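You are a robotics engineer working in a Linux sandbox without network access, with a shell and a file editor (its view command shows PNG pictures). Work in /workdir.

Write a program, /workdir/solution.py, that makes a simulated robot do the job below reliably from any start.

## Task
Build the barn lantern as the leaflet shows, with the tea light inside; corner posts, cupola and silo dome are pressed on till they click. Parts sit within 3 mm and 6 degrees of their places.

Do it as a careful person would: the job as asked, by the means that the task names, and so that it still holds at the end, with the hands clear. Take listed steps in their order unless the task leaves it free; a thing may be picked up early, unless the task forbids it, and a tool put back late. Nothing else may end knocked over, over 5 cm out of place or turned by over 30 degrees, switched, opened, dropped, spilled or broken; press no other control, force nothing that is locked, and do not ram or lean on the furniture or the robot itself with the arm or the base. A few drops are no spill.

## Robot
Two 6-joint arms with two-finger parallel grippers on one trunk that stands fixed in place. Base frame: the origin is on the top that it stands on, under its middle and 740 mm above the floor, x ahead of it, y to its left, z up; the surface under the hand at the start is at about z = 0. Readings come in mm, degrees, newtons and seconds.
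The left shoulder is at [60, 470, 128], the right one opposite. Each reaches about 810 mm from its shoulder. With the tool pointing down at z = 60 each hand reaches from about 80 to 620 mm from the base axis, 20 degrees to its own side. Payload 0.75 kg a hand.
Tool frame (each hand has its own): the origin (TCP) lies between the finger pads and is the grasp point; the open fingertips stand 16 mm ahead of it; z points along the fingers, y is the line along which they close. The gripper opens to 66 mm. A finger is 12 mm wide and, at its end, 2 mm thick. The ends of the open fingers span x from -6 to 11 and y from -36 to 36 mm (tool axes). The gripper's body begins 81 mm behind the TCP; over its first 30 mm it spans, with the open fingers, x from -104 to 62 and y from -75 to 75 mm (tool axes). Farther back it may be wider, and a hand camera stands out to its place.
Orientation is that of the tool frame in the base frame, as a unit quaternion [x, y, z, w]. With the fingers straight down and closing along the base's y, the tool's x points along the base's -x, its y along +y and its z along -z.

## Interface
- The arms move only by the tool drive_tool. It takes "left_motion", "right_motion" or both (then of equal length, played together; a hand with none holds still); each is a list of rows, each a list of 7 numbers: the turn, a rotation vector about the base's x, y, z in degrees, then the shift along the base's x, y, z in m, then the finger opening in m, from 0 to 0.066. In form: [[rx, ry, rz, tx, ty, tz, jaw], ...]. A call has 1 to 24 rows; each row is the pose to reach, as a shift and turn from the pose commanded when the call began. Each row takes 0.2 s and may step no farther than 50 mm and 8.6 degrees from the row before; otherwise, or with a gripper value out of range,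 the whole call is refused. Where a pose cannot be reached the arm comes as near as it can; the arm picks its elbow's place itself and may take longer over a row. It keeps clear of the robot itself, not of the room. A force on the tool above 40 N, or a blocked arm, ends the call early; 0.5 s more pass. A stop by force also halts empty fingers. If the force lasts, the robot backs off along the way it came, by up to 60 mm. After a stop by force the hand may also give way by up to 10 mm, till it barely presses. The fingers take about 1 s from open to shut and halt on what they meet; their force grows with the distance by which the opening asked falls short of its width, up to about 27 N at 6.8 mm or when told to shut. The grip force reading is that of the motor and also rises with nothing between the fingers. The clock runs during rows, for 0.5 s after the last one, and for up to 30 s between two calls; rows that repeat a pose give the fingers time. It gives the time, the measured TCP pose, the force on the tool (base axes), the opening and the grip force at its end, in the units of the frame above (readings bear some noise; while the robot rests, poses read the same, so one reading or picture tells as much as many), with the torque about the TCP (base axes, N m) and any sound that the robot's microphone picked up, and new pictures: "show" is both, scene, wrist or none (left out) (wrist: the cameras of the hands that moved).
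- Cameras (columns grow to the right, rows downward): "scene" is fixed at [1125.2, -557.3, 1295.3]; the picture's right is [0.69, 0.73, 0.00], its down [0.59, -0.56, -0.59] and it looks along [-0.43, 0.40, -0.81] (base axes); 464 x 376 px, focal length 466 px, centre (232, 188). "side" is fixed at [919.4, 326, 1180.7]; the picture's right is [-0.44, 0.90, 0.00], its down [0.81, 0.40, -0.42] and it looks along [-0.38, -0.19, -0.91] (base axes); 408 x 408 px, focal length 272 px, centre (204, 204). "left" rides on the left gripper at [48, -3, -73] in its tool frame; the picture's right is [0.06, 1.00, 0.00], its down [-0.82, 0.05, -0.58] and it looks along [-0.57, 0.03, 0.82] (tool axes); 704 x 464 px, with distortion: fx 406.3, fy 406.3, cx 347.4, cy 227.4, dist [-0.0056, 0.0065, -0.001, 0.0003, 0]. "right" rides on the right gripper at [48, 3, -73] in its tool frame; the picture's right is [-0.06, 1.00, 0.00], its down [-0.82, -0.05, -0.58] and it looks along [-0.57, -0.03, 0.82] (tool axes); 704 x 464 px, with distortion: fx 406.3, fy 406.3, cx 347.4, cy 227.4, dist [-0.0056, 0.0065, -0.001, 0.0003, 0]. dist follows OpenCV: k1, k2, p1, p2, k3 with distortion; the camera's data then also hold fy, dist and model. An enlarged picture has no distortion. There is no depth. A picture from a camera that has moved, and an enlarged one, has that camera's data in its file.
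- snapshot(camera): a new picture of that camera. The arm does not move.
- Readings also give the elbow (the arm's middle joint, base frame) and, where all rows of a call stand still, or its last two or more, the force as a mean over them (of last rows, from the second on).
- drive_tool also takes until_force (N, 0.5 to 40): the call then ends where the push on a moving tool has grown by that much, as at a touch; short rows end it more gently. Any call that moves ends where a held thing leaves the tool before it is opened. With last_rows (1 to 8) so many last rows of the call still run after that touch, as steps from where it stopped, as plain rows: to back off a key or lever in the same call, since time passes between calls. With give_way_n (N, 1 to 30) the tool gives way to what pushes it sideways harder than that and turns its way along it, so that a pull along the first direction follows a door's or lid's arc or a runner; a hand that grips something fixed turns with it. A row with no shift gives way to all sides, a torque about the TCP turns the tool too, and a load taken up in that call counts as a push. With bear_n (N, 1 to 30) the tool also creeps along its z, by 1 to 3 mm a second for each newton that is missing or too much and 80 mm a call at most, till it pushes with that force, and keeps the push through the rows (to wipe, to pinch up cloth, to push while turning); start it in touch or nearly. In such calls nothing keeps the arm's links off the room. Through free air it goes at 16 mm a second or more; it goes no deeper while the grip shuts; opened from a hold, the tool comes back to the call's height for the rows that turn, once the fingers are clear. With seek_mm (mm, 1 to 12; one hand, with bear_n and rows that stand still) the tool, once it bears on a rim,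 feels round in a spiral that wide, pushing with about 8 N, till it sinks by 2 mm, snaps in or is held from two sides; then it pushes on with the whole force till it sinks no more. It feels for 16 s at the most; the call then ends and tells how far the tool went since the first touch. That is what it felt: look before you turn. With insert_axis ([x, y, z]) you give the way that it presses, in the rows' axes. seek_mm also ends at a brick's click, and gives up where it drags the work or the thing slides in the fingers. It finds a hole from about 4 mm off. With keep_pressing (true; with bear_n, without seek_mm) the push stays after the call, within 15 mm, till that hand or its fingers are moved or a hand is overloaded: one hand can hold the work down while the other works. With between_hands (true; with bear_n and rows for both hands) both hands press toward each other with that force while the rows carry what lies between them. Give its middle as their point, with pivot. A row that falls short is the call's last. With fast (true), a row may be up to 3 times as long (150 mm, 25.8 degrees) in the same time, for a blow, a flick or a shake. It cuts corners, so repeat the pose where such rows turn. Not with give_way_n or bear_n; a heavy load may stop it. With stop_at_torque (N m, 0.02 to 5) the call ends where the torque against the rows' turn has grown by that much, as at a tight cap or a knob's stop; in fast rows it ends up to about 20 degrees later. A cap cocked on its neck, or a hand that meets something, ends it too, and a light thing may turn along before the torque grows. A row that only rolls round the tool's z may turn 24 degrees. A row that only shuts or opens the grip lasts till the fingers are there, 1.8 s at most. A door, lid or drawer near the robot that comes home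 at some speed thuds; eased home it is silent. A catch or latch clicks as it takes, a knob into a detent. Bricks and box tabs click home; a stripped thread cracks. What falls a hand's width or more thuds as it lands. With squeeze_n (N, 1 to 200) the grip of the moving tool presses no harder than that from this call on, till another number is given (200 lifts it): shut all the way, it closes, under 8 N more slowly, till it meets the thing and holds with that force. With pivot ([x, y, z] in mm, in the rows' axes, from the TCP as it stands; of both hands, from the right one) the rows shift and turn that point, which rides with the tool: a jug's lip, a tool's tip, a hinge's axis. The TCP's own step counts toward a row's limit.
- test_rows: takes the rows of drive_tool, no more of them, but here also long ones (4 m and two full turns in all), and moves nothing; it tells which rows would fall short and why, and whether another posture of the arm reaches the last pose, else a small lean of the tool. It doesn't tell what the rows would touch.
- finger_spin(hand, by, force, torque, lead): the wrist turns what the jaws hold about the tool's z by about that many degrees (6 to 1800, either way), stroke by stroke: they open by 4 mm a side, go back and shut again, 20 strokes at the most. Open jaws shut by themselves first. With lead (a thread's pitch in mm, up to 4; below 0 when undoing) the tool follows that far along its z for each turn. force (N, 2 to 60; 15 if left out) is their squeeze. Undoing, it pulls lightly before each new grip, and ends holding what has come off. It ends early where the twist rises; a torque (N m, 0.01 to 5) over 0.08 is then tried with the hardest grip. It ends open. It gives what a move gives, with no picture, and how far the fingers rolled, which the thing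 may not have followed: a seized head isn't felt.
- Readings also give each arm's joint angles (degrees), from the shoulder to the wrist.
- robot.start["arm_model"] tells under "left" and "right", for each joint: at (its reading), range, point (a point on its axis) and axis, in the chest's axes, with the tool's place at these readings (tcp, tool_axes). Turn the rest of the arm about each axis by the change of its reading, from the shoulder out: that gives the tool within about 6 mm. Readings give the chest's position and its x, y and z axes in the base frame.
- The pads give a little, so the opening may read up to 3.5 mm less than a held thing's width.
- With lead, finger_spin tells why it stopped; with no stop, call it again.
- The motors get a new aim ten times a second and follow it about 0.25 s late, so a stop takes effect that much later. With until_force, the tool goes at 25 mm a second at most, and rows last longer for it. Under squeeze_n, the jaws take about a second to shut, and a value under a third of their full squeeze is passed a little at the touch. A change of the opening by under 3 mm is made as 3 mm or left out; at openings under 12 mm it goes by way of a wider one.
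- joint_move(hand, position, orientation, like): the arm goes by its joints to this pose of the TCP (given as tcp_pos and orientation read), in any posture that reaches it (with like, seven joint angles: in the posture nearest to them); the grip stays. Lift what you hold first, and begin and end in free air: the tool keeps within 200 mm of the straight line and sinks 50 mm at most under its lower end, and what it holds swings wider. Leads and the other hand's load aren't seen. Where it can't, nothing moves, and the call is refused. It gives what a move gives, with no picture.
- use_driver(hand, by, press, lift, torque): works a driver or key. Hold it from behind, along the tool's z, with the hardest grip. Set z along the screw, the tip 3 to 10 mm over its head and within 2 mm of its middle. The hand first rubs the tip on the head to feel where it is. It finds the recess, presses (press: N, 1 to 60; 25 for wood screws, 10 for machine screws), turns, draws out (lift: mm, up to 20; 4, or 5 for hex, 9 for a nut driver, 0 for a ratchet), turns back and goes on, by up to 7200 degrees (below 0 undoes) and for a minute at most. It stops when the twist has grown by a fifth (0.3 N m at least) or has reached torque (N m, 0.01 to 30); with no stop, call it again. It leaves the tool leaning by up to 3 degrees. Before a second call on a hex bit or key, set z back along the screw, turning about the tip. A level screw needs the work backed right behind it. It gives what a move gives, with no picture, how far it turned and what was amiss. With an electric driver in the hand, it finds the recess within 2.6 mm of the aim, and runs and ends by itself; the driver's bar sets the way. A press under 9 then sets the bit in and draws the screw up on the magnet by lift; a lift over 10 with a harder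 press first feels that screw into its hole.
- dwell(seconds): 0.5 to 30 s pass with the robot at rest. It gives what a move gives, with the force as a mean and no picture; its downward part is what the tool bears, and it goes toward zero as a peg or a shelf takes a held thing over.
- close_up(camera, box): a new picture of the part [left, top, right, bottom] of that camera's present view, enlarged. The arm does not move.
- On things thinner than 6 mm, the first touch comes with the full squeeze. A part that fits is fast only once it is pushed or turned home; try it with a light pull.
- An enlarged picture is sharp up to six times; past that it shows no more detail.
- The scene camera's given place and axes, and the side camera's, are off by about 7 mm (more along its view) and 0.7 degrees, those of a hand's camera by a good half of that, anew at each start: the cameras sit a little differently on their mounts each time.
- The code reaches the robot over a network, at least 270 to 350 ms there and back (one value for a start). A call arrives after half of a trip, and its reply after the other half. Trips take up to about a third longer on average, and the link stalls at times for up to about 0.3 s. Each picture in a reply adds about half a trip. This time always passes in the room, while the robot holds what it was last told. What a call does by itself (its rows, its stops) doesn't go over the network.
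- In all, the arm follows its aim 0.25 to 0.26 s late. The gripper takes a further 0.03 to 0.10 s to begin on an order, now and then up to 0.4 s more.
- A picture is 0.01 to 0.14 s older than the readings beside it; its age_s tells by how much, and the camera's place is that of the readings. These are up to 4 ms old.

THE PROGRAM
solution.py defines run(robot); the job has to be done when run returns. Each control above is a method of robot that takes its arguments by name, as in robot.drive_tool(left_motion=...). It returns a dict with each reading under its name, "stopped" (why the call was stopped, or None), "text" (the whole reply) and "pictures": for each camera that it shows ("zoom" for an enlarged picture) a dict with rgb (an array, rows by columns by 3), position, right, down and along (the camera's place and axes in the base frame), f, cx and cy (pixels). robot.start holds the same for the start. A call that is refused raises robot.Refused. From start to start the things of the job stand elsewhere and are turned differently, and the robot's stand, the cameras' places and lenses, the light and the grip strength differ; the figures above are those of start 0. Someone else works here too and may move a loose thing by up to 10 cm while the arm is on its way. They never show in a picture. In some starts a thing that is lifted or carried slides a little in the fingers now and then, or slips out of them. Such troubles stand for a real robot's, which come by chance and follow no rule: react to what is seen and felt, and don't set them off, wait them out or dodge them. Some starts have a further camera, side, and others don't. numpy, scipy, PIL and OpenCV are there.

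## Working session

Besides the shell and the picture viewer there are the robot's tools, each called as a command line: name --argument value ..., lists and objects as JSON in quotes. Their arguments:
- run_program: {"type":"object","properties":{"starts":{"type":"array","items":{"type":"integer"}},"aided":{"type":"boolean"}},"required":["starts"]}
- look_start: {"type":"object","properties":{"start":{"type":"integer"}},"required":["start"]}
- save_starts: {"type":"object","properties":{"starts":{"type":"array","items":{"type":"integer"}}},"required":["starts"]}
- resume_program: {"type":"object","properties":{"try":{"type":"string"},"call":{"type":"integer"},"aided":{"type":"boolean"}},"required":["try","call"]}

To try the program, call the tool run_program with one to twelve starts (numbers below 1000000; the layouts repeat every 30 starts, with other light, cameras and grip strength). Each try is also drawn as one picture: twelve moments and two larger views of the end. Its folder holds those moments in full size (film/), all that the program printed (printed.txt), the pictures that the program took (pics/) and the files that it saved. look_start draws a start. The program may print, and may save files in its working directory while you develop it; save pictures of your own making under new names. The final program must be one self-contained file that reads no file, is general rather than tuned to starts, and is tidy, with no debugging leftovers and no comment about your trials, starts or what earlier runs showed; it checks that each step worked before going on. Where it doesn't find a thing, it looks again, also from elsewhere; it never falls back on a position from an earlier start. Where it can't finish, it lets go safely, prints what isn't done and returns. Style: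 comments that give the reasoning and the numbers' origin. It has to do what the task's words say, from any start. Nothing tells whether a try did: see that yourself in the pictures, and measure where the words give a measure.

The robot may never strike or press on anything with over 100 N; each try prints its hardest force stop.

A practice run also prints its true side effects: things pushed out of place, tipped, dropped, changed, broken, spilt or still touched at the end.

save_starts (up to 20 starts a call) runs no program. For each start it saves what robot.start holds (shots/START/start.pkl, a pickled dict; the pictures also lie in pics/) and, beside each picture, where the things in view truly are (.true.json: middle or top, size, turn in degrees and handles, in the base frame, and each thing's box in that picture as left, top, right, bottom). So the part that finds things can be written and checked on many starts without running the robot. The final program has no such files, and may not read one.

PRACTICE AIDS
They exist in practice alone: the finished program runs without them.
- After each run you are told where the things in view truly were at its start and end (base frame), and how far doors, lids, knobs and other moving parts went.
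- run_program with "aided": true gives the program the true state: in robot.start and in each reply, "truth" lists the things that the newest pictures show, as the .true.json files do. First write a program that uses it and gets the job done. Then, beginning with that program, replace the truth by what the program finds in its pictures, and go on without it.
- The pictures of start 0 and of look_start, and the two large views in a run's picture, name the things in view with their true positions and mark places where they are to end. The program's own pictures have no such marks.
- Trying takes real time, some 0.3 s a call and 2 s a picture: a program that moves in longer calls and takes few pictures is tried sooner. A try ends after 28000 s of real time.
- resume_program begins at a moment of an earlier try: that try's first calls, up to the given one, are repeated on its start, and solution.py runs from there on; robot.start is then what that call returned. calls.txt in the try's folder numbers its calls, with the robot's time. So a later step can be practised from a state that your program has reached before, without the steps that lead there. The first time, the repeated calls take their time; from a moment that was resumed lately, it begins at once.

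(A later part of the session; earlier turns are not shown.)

```bash
cd /workdir && ls && wc -l src/*.py
```

```text
build.sh
data
dev
mont.py
n.sh
pics
runs
shots
solution.py
src
start0
tmp
    83 src/01_geom.py
   148 src/02_shape.py
   257 src/03_parts.py
   315 src/04_fit.py
    69 src/05_kin.py
   108 src/06_arm.py
   210 src/07_hand.py
   125 src/08_bench.py
   375 src/09_eyes.py
   323 src/10_plan.py
   283 src/11_build.py
    12 src/12_job.py
  2308 total
```

```bash
cd /workdir && cat src/12_job.py src/11_build.py
```

```text
def run(robot):
    builder = Builder(robot)
    try:
        builder.build()
        builder.review()
        builder.build()
    except builder.troubles as trouble:
        print(f"Giving up: {trouble}.")
    finally:
        builder.finish()


# ----------------------------------------------------------------------------
# Building: one hand carries a part, and the other one watches it from the side
# ----------------------------------------------------------------------------

class Builder:
    def __init__(self, robot):
        self.bench = Bench(robot)
        self.eyes = Eyes(robot, self.bench)
        self.troubles = Setback, robot.Refused
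        self.base_to_move = True

    def aim_at(self, hand, part):
        """Makes sure that a part is still there. Returns its pose for this hand, off as that is in this posture."""
        views = self.eyes.look_at(hand, [part])
        if not self.eyes.take_aim(views, part):
            part.chain()[-1].doubted = True
            raise Setback(f"the {part.name} is no longer where it was")
        if self.eyes.watch(views[:1]):
            raise Setback(f"something near the {part.name} has been moved")
        return hand.tool @ inv(views[0].camera.parent.world) @ part.world

    def approach(self, hand, part, grasp, short=0.0):
        """Brings the fingers to a pose on the part, or so many mm short of it. Returns the tool's pose for it."""
        hand.other.park()
        hand.fingers(grasp.opening)
        with hand.trying(part.world @ grasp.tool):
            hand.travel(hand.solve(part.world @ grasp.tool @ shift(0, 0, -APPROACH))[0])
        for back, within in (20, 2), (short, 0.8):
            T = self.aim_at(hand, part) @ grasp.tool
            with hand.trying(T):
                hand.straight(T @ shift(0, 0, -back), 4)
                if not hand.settle(T @ shift(0, 0, -back), within=within):
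                    raise Setback(f"something keeps the fingers from the {part.name}")
        return T

    def pick(self, hand, part, grasp):
        """Pinches a part. The gap reads up to a fifth less than its width, as the pads and the fingers give."""
        T = self.approach(hand, part, grasp)
        hand.fingers(0)
        if np.linalg.norm((apply(inv(T) @ hand.tool, PAD) - PAD)[::2]) > 3:  # a sticking joint has given way meanwhile
            hand.fingers(grasp.opening)
            hand.settle(T)
            hand.fingers(0)
        if not max(0.78 * grasp.width - 3, 1.5) < hand.gap < grasp.width + 2:
            gap, part.doubted = hand.gap, True
            self.let_go(hand, grasp.opening)
            raise Setback(f"the fingers have shut to {gap:.0f} mm, which isn't the {part.name}")
        hand.load, part.parent, part.local = part, hand.frame, inv(grasp.tool)

    def let_go(self, hand, opening):
        hand.straight(shift(0, 0, -1) @ hand.tool)  # it stays down but ends its push, or it would jump
        if hand.load:
            hand.drop_load()
        hand.fingers(opening)
        hand.straight(hand.tool @ shift(0, 0, -APPROACH), 5)

    def tool_for(self, plan, height):
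        """The tool's pose that holds the part so high above its seat."""
        T = shift(0, 0, height) @ plan.seat.world @ plan.spin @ inv(plan.part.local)
        if plan.hand.solve(T)[1] < -10:
            raise Setback(f"the seat of the {plan.part.name} has got out of reach")
        return T

    def line_up(self, plan):
        """Holds the part above its seat, and measures it there from three sides."""
        hand, part, seat = plan.hand, plan.part, plan.seat
        for _ in range(3):
            hand.straight(self.tool_for(plan, seat.entry + HOVER), 5)
            before = apply(part.world, part.shape.corners)
            views = self.eyes.close_looks(hand.other, [part, seat]) or [self.eyes.overview(part.middle, 100)]
            if not self.eyes.gauge(views + self.eyes.look_at(hand, [part, seat]), part, seat):
                raise Setback(f"the {part.name} is not to be seen in the fingers")
            if np.abs(apply(part.world, part.shape.corners) - before).max() < 7:
                break

    def glance(self, part, seat):
        """Measures a part against its seat with both hands' cameras, from where they are."""
        views = [view for hand in self.bench.hands for view in self.eyes.look_at(hand, [part, seat])]
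        return self.eyes.gauge(views, part, seat)

    def insert(self, plan):
        """Tries the mouth of the seat lightly until the part goes in, and leads it down. Tells whether it is in."""
        hand, part, seat = plan.hand, plan.part, plan.seat
        self.bench.clicked = False
        for _ in range(6):
            hand.straight(self.tool_for(plan, seat.entry + 4), 3)
            self.glance(part, seat)
            foot, home = part.local[:3, 3], self.tool_for(plan, 0)
            hand.settle(shift(0, 0, seat.entry + 3) @ home, foot, 0.7)
            height = hand.sink(home, foot, (0, 0, 1, 2), seat.entry - 4)
            # The fence's slot has 0.4 mm of play and no chamfer, so the fence is rubbed across it.
            for across in (1.2, 2.5, 0, -1.2, -2.5, 0) if part.name == "fence" else ():
                if seat.entry - 3.5 < height < seat.entry + 3:
                    height = hand.sink(pose(across * seat.world[:3, 1]) @ home, foot, (2,), seat.entry - 4)
            if height < seat.entry - 3.5:
                pushes = (0, 1) if not seat.parent else (1, 3) if part.kind.clicks else (1, 3, 5, 7)
                height = hand.sink(home, foot, pushes)
                self.glance(part, seat)  # it may have slid in the fingers, and then sits deeper than it feels
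                grounded = separation(hand.bodies()[:2], [self.bench.base]) < 1  # then it slips in when it is let go
                return self.bench.clicked or grounded or min(height, part.middle[2] - seat.middle[2]) < 3
        return False

    def place(self, plan):
        """Takes the held part to its seat or to a spot on the way, sets it in and lets go."""
        hand, part, seat = plan.hand, plan.part, plan.seat
        with hand.trying(seat.world @ plan.spin @ plan.grasp.tool):
            hand.travel(hand.solve(self.tool_for(plan, seat.entry + HOVER))[0])
            for _ in range(3):
                self.line_up(plan)
                if self.insert(plan):
                    break
            else:
                raise Setback(f"the {part.name} doesn't go into its seat")
        if seat.parent and part.kind.clicks:  # from about 20 N on, it would slide through the fingers
            hand.sink(self.tool_for(plan, 0), part.local[:3, 3], (6, 9, 12, 15), -1.5)
        self.let_go(hand, plan.release)
        if seat in self.bench.seats:
            seat.clicked = self.bench.clicked and bool(part.kind.clicks)
            self.confirm(hand, part, seat)

    def confirm(self, hand, part, seat, glance=True):
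        """Makes sure that a part sits in its seat; where a glance leaves doubt, by looks from elsewhere."""
        inspected = lambda looker: self.eyes.gauge(self.eyes.inspect(looker, [seat]), part, seat) and seat.holds(part)
        if not (seat.clicked or (glance and self.glance(part, seat) and seat.holds(part))
                or inspected(hand) or inspected(hand.other)):
            raise Setback(f"the {part.name} doesn't sit in its place")
        seat.fill(part)

    def press_home(self, seat):
        """Presses a seated part with the fingertips, ever harder, till it clicks."""
        hand, grasp = best_press(self.bench, seat.part)
        T = self.approach(hand, seat.part, grasp, short=3)
        self.bench.clicked = False
        seat.presses += 1
        with contextlib.suppress(Setback):  # the robot's own stop at 40 N ends the hardest press
            hand.sink(T, PAD, [0, *range(2, 33 if seat.presses == 1 else 42, 3)], -6)
        self.let_go(hand, grasp.opening)
        seat.clicked, part = self.bench.clicked, seat.part
        seat.clear()
        self.confirm(hand, part, seat)
        # A click may go unheard. Before it, a part stands 1.2 to 1.5 mm proud.
        seat.clicked |= (seat.local - seat.home)[2, 3] < 0.5

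    def carry_out(self, plan):
        """Takes a part to its seat. If that fails twice, the part is put back where it was."""
        hand, part, grasp = plan.hand, plan.part, plan.grasp
        back = Plan(0, hand, part, Seat(part.name, None, part.world, entry=12), grasp, np.eye(4), grasp.opening)
        on_base = self.bench.ground(part.middle[None])[0] == YARD
        self.pick(hand, part, grasp)
        raised = shift(0, 0, max(LIFT, on_base * (part.kind.entry + HOVER))) @ hand.tool
        for attempt, aim in enumerate((plan, plan, back)):
            try:
                if attempt == 0:
                    hand.straight(raised, 4)
                elif attempt == 1:
                    self.bench.park()
                    self.eyes.check_base(hand.other)
                return self.place(aim)
            except self.troubles as trouble:
                if not hand.load or aim is back:
                    raise
                print(f"Setback: {trouble}.")

    def set_down(self, hand):
        """Lowers what a hand still holds until it rests on something, and lets go."""
        part, self.bench.clicked = hand.load, False
        with contextlib.suppress(*self.troubles):
            hand.sink(shift(0, 0, -apply(part.world, part.shape.cloud)[:, 2].min()) @ hand.tool, PAD, (0, 1, 2))
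        part.doubted = True
        self.let_go(hand, hand.gap + 16)

    def move_base(self):
        """Shifts and turns the base to where the hands reach the seats that are left."""
        base, self.base_to_move = self.bench.base, True
        moves, again = base_moves(self.bench)
        for hand, grasp, path in moves:
            self.eyes.check_base(hand)
            self.pick(hand, base, grasp)
            lift = path[0, 2, 3]
            hand.straight(shift(0, 0, lift) @ hand.tool, 4)
            marks = [hand.q] + [hand.solve(T @ inv(base.local))[0] for T in path[1:]]
            hand.follow([q for a, b in zip(marks, marks[1:]) for q in np.linspace(a, b, 5)[1:]])
            hand.straight(shift(0, 0, -lift) @ path[-1] @ inv(base.local), 4)
            self.let_go(hand, grasp.opening)
            self.eyes.check_base(hand)
        self.base_to_move = again

    def look_round(self, seats):
        """Brings the picture of the bench up to date, after a setback or in case somebody has moved a thing."""
        bench, eyes = self.bench, self.eyes
        if not eyes.ready:
            eyes.take_stock()
        for hand in bench.hands:
            if hand.load:
                self.set_down(hand)
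        if bench.base.doubted:
            eyes.check_base(bench.free_hand(bench.base.middle))
        eyes.watch([eyes.check_tray(tray) for tray in bench.trays.values()])
        for part in bench.loose():
            if part.doubted or (not part.known and part.name in [seat.name for seat in seats]):
                eyes.seek(part)

    def bring_to_hand(self, plan):
        """Sets the part down elsewhere for as long as that eases its way to the seat. Returns the plan for that way."""
        bench, part, goal = self.bench, plan.part, plan.seat
        for stop in range(4):
            if not self.eyes.check_part(bench.free_hand(part.middle) if plan.cost > AWKWARD else plan.hand, part):
                raise Setback(f"the {part.name} is no longer where it was")
            seat = first_seat(bench, part, goal)
            plan = best_plan(bench, part, part.world, seat)
            ways = detours(bench, part, seat) if plan.cost > AWKWARD and stop < 3 else []
            if not ways or cheapest(ways).cost > plan.cost - 0.7:
                return plan
            self.carry_out(cheapest(ways))

    def make_room(self):
        """Moves the base to a good stance, and then takes away the parts that the lantern would hem in there."""
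        bench = self.bench
        self.move_base()
        for seat in bench.seats:
            for part in bench.loose(seat.name):
                if part.known and part.kind.stands and hemmed_in(bench, part, seat):
                    self.bring_to_hand(best_plan(bench, part, part.world, seat))

    def fill_one(self, seats):
        """Does the next piece of work on one of these seats."""
        bench = self.bench
        for seat in seats:
            if seat.part:
                return self.press_home(seat)
            for part in bench.loose(seat.name):
                if part.known and seat.holds(part):  # it has fallen into place
                    return self.confirm(bench.free_hand(seat.middle), part, seat, glance=False)
        plan = next_plan(bench, seats)
        if self.base_to_move or (plan.cost > AWKWARD and not plan.part.kind.stands):
            self.make_room()
            plan = next_plan(bench, seats)
        plan = self.bring_to_hand(plan)
        if plan.cost >= HOPELESS:
            bench.daring = min(bench.daring + 1.5, 4.5)  # the hand's shapes are generous, and all things give a little
            raise Setback(f"no hand can take the {plan.part.name} to its seat")
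        self.carry_out(plan)
        bench.daring = 0.0

    def build(self):
        """Works through the leaflet, and gives up where ten tries in a row bring no seat nearer."""
        tries = collections.Counter()
        while seats := self.bench.next_seats():
            tries[tuple(seats)] += 1
            if tries[tuple(seats)] > 10:
                raise Setback(f"the {seats[0].name} can't be fitted")
            try:
                self.look_round(seats)
                self.fill_one(seats)
            except self.troubles as trouble:
                print(f"Setback: {trouble}.")
                with contextlib.suppress(*self.troubles):
                    if not any(hand.load for hand in self.bench.hands):
                        self.bench.park()

    def review(self):
        """The vane turns at a touch and the fence only stands in its slot, so these are looked at once more."""
        for seat in self.bench.seats:
            if seat.name in ("vane", "fence"):
                part = seat.part
                seat.clear()
                with contextlib.suppress(*self.troubles):  # its seat then stays open for another round
                    self.confirm(self.bench.free_hand(seat.middle), part, seat, glance=False)

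    def finish(self):
        """Lets go, takes the hands clear and tells what is not done."""
        for hand in self.bench.hands:
            with contextlib.suppress(*self.troubles):
                if hand.load:
                    self.set_down(hand)
                hand.park()
        for seat in self.bench.seats:
            if not seat.part:
                print(f"Not done: a {seat.name} is not in its place.")
            elif seat.kind.clicks and not seat.clicked:
                print(f"Not done: a {seat.name} is in its place but hasn't clicked.")
```

```bash
cd /workdir && cat src/09_eyes.py
```

```text
# ----------------------------------------------------------------------------
# Finding things, and finding out where the cameras and hands truly are
# ----------------------------------------------------------------------------

SURE = 0.68                                   # agreement of a true match; chance reaches about 0.55
LIKELY, CERTAIN = 0.75, 0.85
LEVEL = (15, 15, 0.01, 0.01, 0.01, 5)         # the play of what lies flat on the table
LOOSE = (5, 5, 3, 8, 8, 15)                   # the play of a part, which may lean on a tray's edge
SEATED = (1, 1, 1, 1.5, 1.5, 1.5)
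HELD = (3, 1.5, 3, 4, 10, 4)                  # in the tool's axes; a part swivels most about the closing line


def around(centre, reach, step, heights=(0,)):
    return lattice(centre[0] + steps(reach[0], step), centre[1] + steps(reach[1], step), heights)


def yawed(middle, reach, step):
    return [turn("z", middle + yaw) for yaw in steps(reach, step)]


class Eyes:
    def __init__(self, robot, bench):
        self.bench, self.ready = bench, False
        self.scene = Camera(robot, "scene", Frame(camera_pose(robot.start["pictures"]["scene"])))
        self.lookouts = [self.scene.lens.eye]
        self.laden = {}  # a tray is easiest to know together with what stands in it
        for side, tray in bench.trays.items():
            members = [(tray.shape, np.eye(4))] + [(KIT[name].shape, T) for name, T in tray_layout(side)]
            self.laden[tray] = Frame(np.eye(4), tray, joined(members))

    def overview(self, point=None, half=0.0):
        return View(self.scene.take(point, half), self.scene.lens.camera, self.bench.screens())

    def visit(self, hand, point, distances=(300, 380), elevations=(45, 60, 75), liking=lambda q, eyes: 0):
        """Takes the hand to where it sees the point. Tells whether it found such a place."""
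        q, cost, eyes = hand.viewpoints(point, distances, elevations)
        order = np.argsort(cost + np.abs((q - hand.q) / hand.PACE).max(1) / 40 - liking(q, eyes)) if len(q) else []
        free = (q[i] for i in order if hand.clearance(q[i], 66, enough=20) >= 20)
        for path in filter(None, map(hand.route, itertools.islice(free, 12))):
            hand.follow(path)
            if hand.jaw < 66:
                hand.fingers(66)
            return True
        return False

    def survey(self, centre, reach):
        """Views of a stretch of the table, from the hand on that side and from the scene camera."""
        hand, earlier, views = self.bench.free_hand(centre), cKDTree(self.lookouts), []

        def liking(q, eyes):  # steep, near, and from elsewhere than in earlier surveys
            return (3 * unit(eyes - point)[:, 2] - np.linalg.norm(eyes - point, axis=1) / 200
                    + np.minimum(earlier.query(eyes)[0], 120) / 60)

        hand.other.park()
        for k, x in enumerate(centre[0] + np.linspace(-1, 1, int(reach[0] // 80) + 1) * 0.62 * reach[0]):
            for y in (centre[1] + np.linspace(-1, 1, max(int(reach[1] // 110), 2)) * 0.45 * reach[1])[::(-1) ** k]:
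                point = np.array([x, y, 20])
                views += hand.look() if self.visit(hand, point, liking=liking) else []
        self.lookouts += [view.eye for view in views]
        hand.park()
        return views + [self.overview(np.r_[centre[:2], 20], max(reach))]

    def find_fixtures(self):
        """Finds the base, the trays and the leaflet in the scene camera's picture."""
        bench, view = self.bench, self.overview()
        for thing, centre, reach, turns in (
                (bench.base, (510, 0), (200, 300), yawed(0, 180, 7.5)),
                (bench.leaflet, (290, 0), (150, 250), yawed(0, 33, 3)),
                *[(tray, (500, 290 * side), (180, 250), yawed(0, 36, 4)) for side, tray in bench.trays.items()]):
            body, matches = self.laden.get(thing, thing), []
            for hint in search([view], body, turns, around(centre, reach, 7), LEVEL, [], 6, 250):
                closer = self.overview(apply(hint.pose, body.shape.middle), 1.2 * body.shape.radius)
                matches += search([closer], body, yawed(yaw_of(hint.pose), 6, 2), around(hint.pose[:2, 3], (21, 21), 3),
                                  LEVEL, [], 2.5, tries=2)[:1]
                if matches[-1].agreement > SURE:
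                    break
            thing.local, thing.known = max(matches, key=lambda match: match.sharpness).pose, True

    def fit_mount(self, hand, pictures):
        """A hand camera sits up to 12 mm off its told place; its own open fingers show where."""
        pair = joined((finger.shape, finger.local) for finger in gripper(None, hand.gap)[:2])
        pair.middle = PAD
        # In the mean of several pictures, the fingers stand dark against a blur.
        grey = np.mean([picture["rgb"] for picture in pictures], axis=(0, 3))
        level = cv2.threshold(np.uint8(grey), 0, 255, cv2.THRESH_OTSU)[0]
        shadow = View(dict(pictures[0], rgb=np.dstack([np.clip(grey - level, -20, 15)] * 3)), Frame(hand.told_mount))
        match = search([shadow], Frame(np.eye(4), None, pair), [shift(0, 0, z) for z in steps(18, 2)],
                       around((0, 0), (14, 12), 1), (5, 5, 5, 0.4, 0.4, 0.4), [], 1.2)[0]
        return inv(match.pose) @ hand.told_mount

    def sight_base(self, hand, seen):
        """Looks at the base from a posture unlike those before. Returns the view and the camera's pose on the base."""
        base = self.bench.base
        if seen:
            liking = lambda q, eyes: np.linalg.norm((q[:, None] - seen) / (15, 20, 25, 40, 30, 60), axis=2).min(1)
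        else:
            liking = lambda q, eyes: 3 * unit(eyes - base.middle)[:, 2]
        self.visit(hand, base.middle, (220, 300, 380)[len(seen) < 3:], (35, 50, 65, 80), liking)
        view, reach = hand.look()[0], 100 if len(seen) < 2 else 60
        places = around(base.world[:2, 3], (reach, reach), 4, (-16, 0, 16))
        match = search([view], base, yawed(yaw_of(base.world), 9, 3), places, (20, 20, 20, 4, 4, 4),
                       self.bench.things(), 3.5, 250, 2)[0]
        return view, inv(match.pose) @ view.camera.world if match.agreement > SURE else None

    def solve_arms(self, sightings, mounts):
        """Joint offsets, foot poses, camera turns and the base's pose that explain all sightings best."""
        base, hands = self.bench.base, self.bench.hands
        spread, start = np.tile([1.5, 2, 2, 3, 3, 3, 5, 5, 2, 0.5, 0.5, 0.3, 0.3, 0.3], 2), base.local

        def misses(x):
            base.local = start @ flat(x[-3], x[-2], 0, x[-1])
            for hand, v in zip(hands, (x[:-3] * spread).reshape(2, -1)):
                foot = pose(hand.link.shoulder)
                hand.offsets, hand.root = v[:6], foot @ twist(np.r_[v[6:11], 0]) @ inv(foot)
                hand.mount.local = pose(PAD) @ twist(np.r_[0, 0, 0, v[11:]]) @ pose(-PAD) @ mounts[hand]
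                hand.frame.local = hand.tool
            errors = np.array([untwist(inv(base.local) @ hand.place(q) @ hand.mount.local @ inv(camera))
                               for hand, q, camera in sightings]) / (0.4, 0.4, 0.4, 0.2, 0.2, 0.12)
            # Gear play puts a posture off now and then; such a sighting counts for little.
            errors /= (1 + (errors ** 2).mean(1, keepdims=True) / 4) ** 0.3
            return np.r_[errors.ravel(), x[:-3]]

        self.unknowns = least_squares(misses, np.r_[self.unknowns[:-3], 0, 0, 0], xtol=1e-4, max_nfev=25).x
        return np.abs(misses(self.unknowns)[:-len(spread)]).reshape(-1, 6).max(1)

    def calibrate(self):
        """The hands are some degrees from where they are read; views of the base tell by how much."""
        bench, base, camera = self.bench, self.bench.base, self.scene.lens.camera
        for hand in bench.hands:
            hand.fingers(66)
        mounts, sightings = {hand: self.fit_mount(hand, [hand.camera.take()]) for hand in bench.hands}, []
        self.unknowns, as_seen = np.zeros(31), base.middle
        for hand in sorted(bench.hands, key=lambda hand: np.linalg.norm(hand.link.shoulder - base.middle)):
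            seen, pictures, first = [], [], len(sightings)
            while len(sightings) < first + 9:
                if len(seen) == 16:
                    raise Setback(f"the {hand.name} hand doesn't see the base")
                view, sighting = self.sight_base(hand, seen)
                seen.append(hand.q)
                pictures.append(view.picture)
                if sighting is not None:
                    sightings.append((hand, hand.q, sighting))
                    mounts[hand], before = self.fit_mount(hand, pictures), base.world
                    misses = self.solve_arms(sightings, mounts)
                    for thing in bench.leaflet, *bench.trays.values():  # the scene camera erred alike on these
                        thing.local = base.world @ inv(before) @ thing.local
            hand.park()
            if np.median(misses[first:]) > 3:
                raise Setback(f"the {hand.name} hand's views of the base don't agree")
        told = camera.local
        swing = np.degrees(np.cross(unit(as_seen - told[:3, 3]), unit(base.middle - told[:3, 3])))
        camera.local = pose(told[:3, 3], (twist(np.r_[0, 0, 0, swing]) @ told)[:3, :3])
        if agreement(fit([self.overview(base.middle, 130)], [base], {camera: (7, 7, 15, 0.7, 0.7, 0.7)},
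                         bench.things(), (6, 3, 1.5)), base) < SURE:
            raise Setback("the cameras don't agree on where the base stands")

    def locate(self, part, views, centre, reach, ruled_out=()):
        """Seeks a part in these views, in every way that it can lie. Returns the agreement; 0 if not found."""
        kind, others = part.kind, [thing for thing in self.bench.things() if thing is not part]
        places = around(centre, reach, 4 if kind.shape.radius > 45 else 3)
        raised = places + self.bench.ground(places)[:, None] * UP
        # It may sit in a holder or in a seat, which the shapes have no holes for.
        homes = [tray.world @ T for side, tray in self.bench.trays.items() for name, T in tray_layout(side)
                 if name == part.name] + [seat.world for seat in self.bench.next_seats() if seat.name == part.name]
        matches = [search(views, part, [T], np.zeros((1, 3)), SEATED, others, 1.5)[0] for T in homes]
        taken = [other.middle for other in others if other.name == part.name] + list(ruled_out)
        anew = lambda match: all(np.linalg.norm(apply(match.pose, kind.shape.middle) - at) > 8 for at in taken)
        leaning = [(turn("y", 18), places)] * (kind.ways == Kind.ROUND)  # with one side on a tray's edge
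        if kind.hue:  # it is sought where most views show its colour, then where any does, then everywhere
            rounds = [(0.45, CERTAIN), (0.01, CERTAIN), (0, LIKELY)]
        else:         # the dome's outline is much the same whichever way it lies, so a near search tries them all
            rounds = [(0, CERTAIN if max(reach) > 150 else 1)]
        for (share, enough), (R, spots) in itertools.product(rounds, [(R, raised) for R in kind.rests] + leaning):
            if any(match.agreement > enough for match in filter(anew, matches)):
                break
            ways = kind.ways if abs(R[2, 2]) > 0.99 else 1
            yaws = np.arange(0, 360 / ways, max(5, min(15, 320 // kind.shape.radius)))
            turns = [resting(kind.shape, turn("z", yaw) @ R) for yaw in yaws]
            if share:
                spots = spots[coloured(views, spots + apply(turns[0], kind.shape.middle), kind.hue, share, others)]
            if len(spots):
                matches += [match for match in search(views, part, turns, spots, LOOSE, others, 2.5, 200)
                            if separation([Frame(match.pose, None, kind.shape)], others) > -4.5]
        best = max(filter(anew, matches), key=lambda match: match.sharpness * match.agreement, default=None)
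        part.known = bool(best and best.agreement > SURE)
        if part.known:
            part.put(best.pose)
        return best.agreement if part.known else 0.0

    def take_stock(self):
        """Finds everything on the table."""
        bench, camera = self.bench, self.scene.lens.camera
        camera.local = camera_pose(self.scene.lens.picture)
        with bench.keeping_high():
            bench.leaflet.grow = 40  # before the calibration, a hand may be that far off
            bench.park()
            self.find_fixtures()
            self.calibrate()
            self.find_fixtures()
            bench.leaflet.grow = 20
            views = sum((self.survey(tray.middle - (30, 0, 0), (230, 220)) for tray in bench.trays.values()), [])
        bench.leaflet.grow, self.ready = 8, True
        fixtures = [bench.base, bench.leaflet, *self.laden.values()]
        free = dict.fromkeys([bench.base, bench.leaflet, *bench.trays.values()], LEVEL)
        fit(views, fixtures, {**free, **cameras_of(views), camera: (5, 5, 10, 0.3, 0.3, 0.3)}, fixtures, (4, 2, 1))
        for side, tray in bench.trays.items():
            for name, holder in tray_layout(side):
                part = next(part for part in bench.loose(name) if not part.known)
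                share, part.local = refit(views, part, tray.world @ holder, SEATED, bench.things(), (2.5, 1))
                part.known = share > SURE
        unsure = [part for part in sorted(bench.parts, key=lambda part: -part.shape.radius)
                  if not part.known and self.locate(part, views, (470, 0), (280, 620)) < CERTAIN]
        for part in sorted(unsure, key=lambda part: part.known):
            with contextlib.suppress(Setback):  # it is sought again when it is needed
                if not (part.known and self.check_part(bench.free_hand(part.middle), part)):
                    self.seek(part)

    def close_looks(self, hand, bodies, count=2, elevations=(20, 35, 50, 65)):
        """Whole and enlarged views of these bodies, from where they are hidden least and from unlike sides."""
        points = np.vstack([apply(b.world, b.shape.cloud[::len(b.shape.cloud) // 25]) for b in bodies])
        centre = (points.min(0) + points.max(0)) / 2
        hiders = [thing for thing in self.bench.things() if thing not in bodies] + hand.other.bodies()[:5]
        views = []

        def liking(q, eyes):
            spots, index = np.unique(eyes.round(1), axis=0, return_inverse=True)
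            shown = unhidden(np.tile(points, (len(spots), 1)), np.repeat(spots, len(points), 0), hiders)
            shown = shown.reshape(len(spots), -1).mean(1)
            across = [np.linalg.norm(np.cross(unit(spots - centre), unit(view.eye - centre)), axis=1) for view in views]
            across = np.min(across, axis=0) if views else 0
            return (5 * shown / max(shown.max(), 0.1) + 4 * across
                    - np.linalg.norm(spots - centre, axis=1) / 200 - 2 * unit(spots - centre)[:, 2] ** 4)[index.ravel()]

        for _ in range(count):
            if self.visit(hand, centre, (180, 240, 320, 400), elevations, liking):
                views += self.look_at(hand, bodies)
        return views

    def inspect(self, hand, bodies):
        """Close looks from this hand, or else from the other one, or at least from the scene camera."""
        for looker in hand, hand.other:
            if not looker.load:
                looker.other.park()
                if views := self.close_looks(looker, bodies, elevations=(30, 45, 60, 75)):
                    return views
        return [self.overview(bodies[0].middle, 130)]

    def look_at(self, hand, bodies):
        corners = np.vstack([apply(body.world, body.shape.corners) for body in bodies])
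        centre = (corners.min(0) + corners.max(0)) / 2
        return hand.look(centre, (1000, np.linalg.norm(corners - centre, axis=1).max() + 8))

    def take_aim(self, views, part):
        """Sets the place of a hand's camera right by the part that it shows. Tells whether the part may be there."""
        camera, others = views[0].camera, [thing for thing in self.bench.things() if thing is not part]
        shifts = around((0, 0), (7, 7), 0.5) @ camera.world[:3, :3].T
        off = shifts[scan(views, part, part.world, shifts, 0.6, others).argmax()]
        camera.parent.put(pose(-off) @ camera.parent.world)
        return not refuted(fit(views, [part], cameras_of(views), others, (3, 1.2, 0.6)), part, below=0.5)

    def find_lantern(self, views, reach, yaw):
        """Seeks the base with all that stands on it, within so many mm and degrees. Tells whether it is found."""
        base, lantern = self.bench.base, self.bench.lantern()
        whole = Frame(base.world, None, joined((thing.shape, inv(base.world) @ thing.world) for thing in lantern))
        match = search(views, whole, yawed(yaw_of(base.world), yaw, 3), around(base.middle, (reach, reach), 4), LEVEL,
                       [thing for thing in self.bench.things() if thing not in lantern], 3, tries=3)[0]
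        if match.agreement > SURE:
            base.put(match.pose)
        return match.agreement > SURE

    def check_base(self, hand):
        """Looks closely where the base stands; from afar first, if it may have been moved."""
        bench, base = self.bench, self.bench.base
        if base.doubted:
            bench.park()
            self.find_lantern([self.overview(base.middle, 260)], 130, 180)
        views = self.inspect(hand, bench.lantern())
        base.doubted = not (self.find_lantern(views, 20, 12) or self.find_lantern(views, 130, 180))
        if base.doubted:
            raise Setback("the base is not to be seen")

    def gauge(self, views, part, seat=None):
        """Measures a part near where it is believed to be. Tells whether it is seen.

        With a seat, the lantern is fitted along with it, so that the cameras' errors cancel between them.
        """
        bench, holder, free = self.bench, part.parent, cameras_of(views)
        lantern = bench.lantern() if seat and seat.parent else []
        if lantern:
            free.update({**dict.fromkeys(seat.parent.chain(), SEATED), bench.base: np.divide(LEVEL, 5)})
        centre = holder.world @ pose(PAD) if holder else pose(part.middle)

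        def trial(T):
            before, pivot = {frame: frame.local for frame in (part, *free)}, Frame(centre)
            part.put(T, pivot)
            report = fit(views, [part, *lantern], {pivot: HELD if holder else LOOSE, **free}, bench.things(),
                         (5, 2.5, 1.2, 0.6))
            part.put(part.world, holder)
            after = {frame: frame.local for frame in before}
            for frame in before:
                frame.local = before[frame]
            return report, after

        report, poses = trial(part.world)
        if refuted(report, *lantern, below=SURE):
            bench.base.doubted = not self.find_lantern(views, 20, 12)
            if bench.base.doubted:
                raise Setback("the base is no longer where it was")
            report, poses = trial(part.world)
        if agreement(report, part) < CERTAIN:  # it may have slid and swivelled, in the fingers or on the table
            plane = centre @ turn("x", 90 if holder else 0)
            swivels = yawed(0, 25, 5) + [turn("x", skew) for skew in (-15, -10, -5, 5, 10, 15) if holder]
            turns = [plane @ R @ inv(plane) @ part.world for R in swivels]
            places = around((0, 0), (14, 14), 2) @ plane[:3, :3].T
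            other = trial(search(views, part, turns, places, SEATED, bench.things(), 2, tries=3)[0].pose)
            if agreement(other[0], part) > agreement(report, part) + 0.04:
                report, poses = other
        seen = agreement(report, part) > SURE
        for frame in poses if seen else ():
            frame.local = poses[frame]
        return seen

    def check_part(self, hand, part):
        """Looks closely how a loose part lies. Tells whether it is about where it was believed to be."""
        views = self.inspect(hand, [part])
        seen = self.gauge(views, part)
        if not seen and self.locate(part, views, part.middle, (21, 21)) > LIKELY:
            seen = self.gauge(views, part)
        part.known, part.doubted = True, not seen
        if part.kind.ways == Kind.ROUND:  # turned so that one of its pinches closes level
            part.put(part.world @ turn("z", np.degrees(np.arctan2(part.world[2, 1], part.world[2, 0]))))
        return not part.doubted

    def seek(self, part):
        """Looks for a part that has fallen or been moved: around where it was last, then all over the table."""
        bench = self.bench
        stretches = [((430, y), (300, 330)) for y in sorted((-330, 330), key=lambda y: abs(y - part.middle[1]))]
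        for centre, reach in [(part.middle, (130, 130))] * bool(part.known) + stretches:
            bench.park()
            with bench.keeping_high():
                views = self.survey(centre, reach)
            ruled_out = []
            while len(ruled_out) < 3 and self.locate(part, views, centre, reach, ruled_out):
                ruled_out.append(part.middle)
                if self.check_part(bench.free_hand(part.middle), part):
                    return
        part.known = part.doubted = False
        raise Setback(f"the {part.name} is not to be seen")

    def check_tray(self, tray):
        """A tray is light and may have been pushed, with all that is on it. Returns the view of it."""
        bench, view = self.bench, self.overview(tray.middle - (30, 0, 0), 220)
        match = search([view], tray, yawed(yaw_of(tray.world), 6, 1.5), around(tray.middle, (21, 21), 3), LEVEL,
                       bench.things(), 3, tries=2)[0]
        if match.agreement > LIKELY and np.abs(apply(match.pose - tray.world, tray.shape.corners)).max() > 4:
            for part in bench.loose():
                if (np.abs(apply(inv(tray.world), part.middle)[:2]) < tray.shape.high[:2]).all():
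                    part.put(match.pose @ inv(tray.world) @ part.world)
            tray.put(match.pose)
        return view

    def watch(self, views):
        """Follows what somebody has moved, lest a hand runs into it. Tells whether anything was moved."""
        bench, moved = self.bench, False
        for part in [part for part in bench.loose() if part.known and part.kind.stands]:
            before, middle = part.local, part.middle
            gone = refuted(fit(views, [part], {part: (3, 3, 3, 2, 2, 2)}, bench.things(), (4, 2)), part)
            if gone and self.locate(part, [*views, self.overview(middle, 150)], middle, (130, 130)) > LIKELY \
                    and np.linalg.norm(part.middle - middle) > 8:
                moved = part.doubted = True
            else:
                part.local, part.known = before, True
        return moved
```

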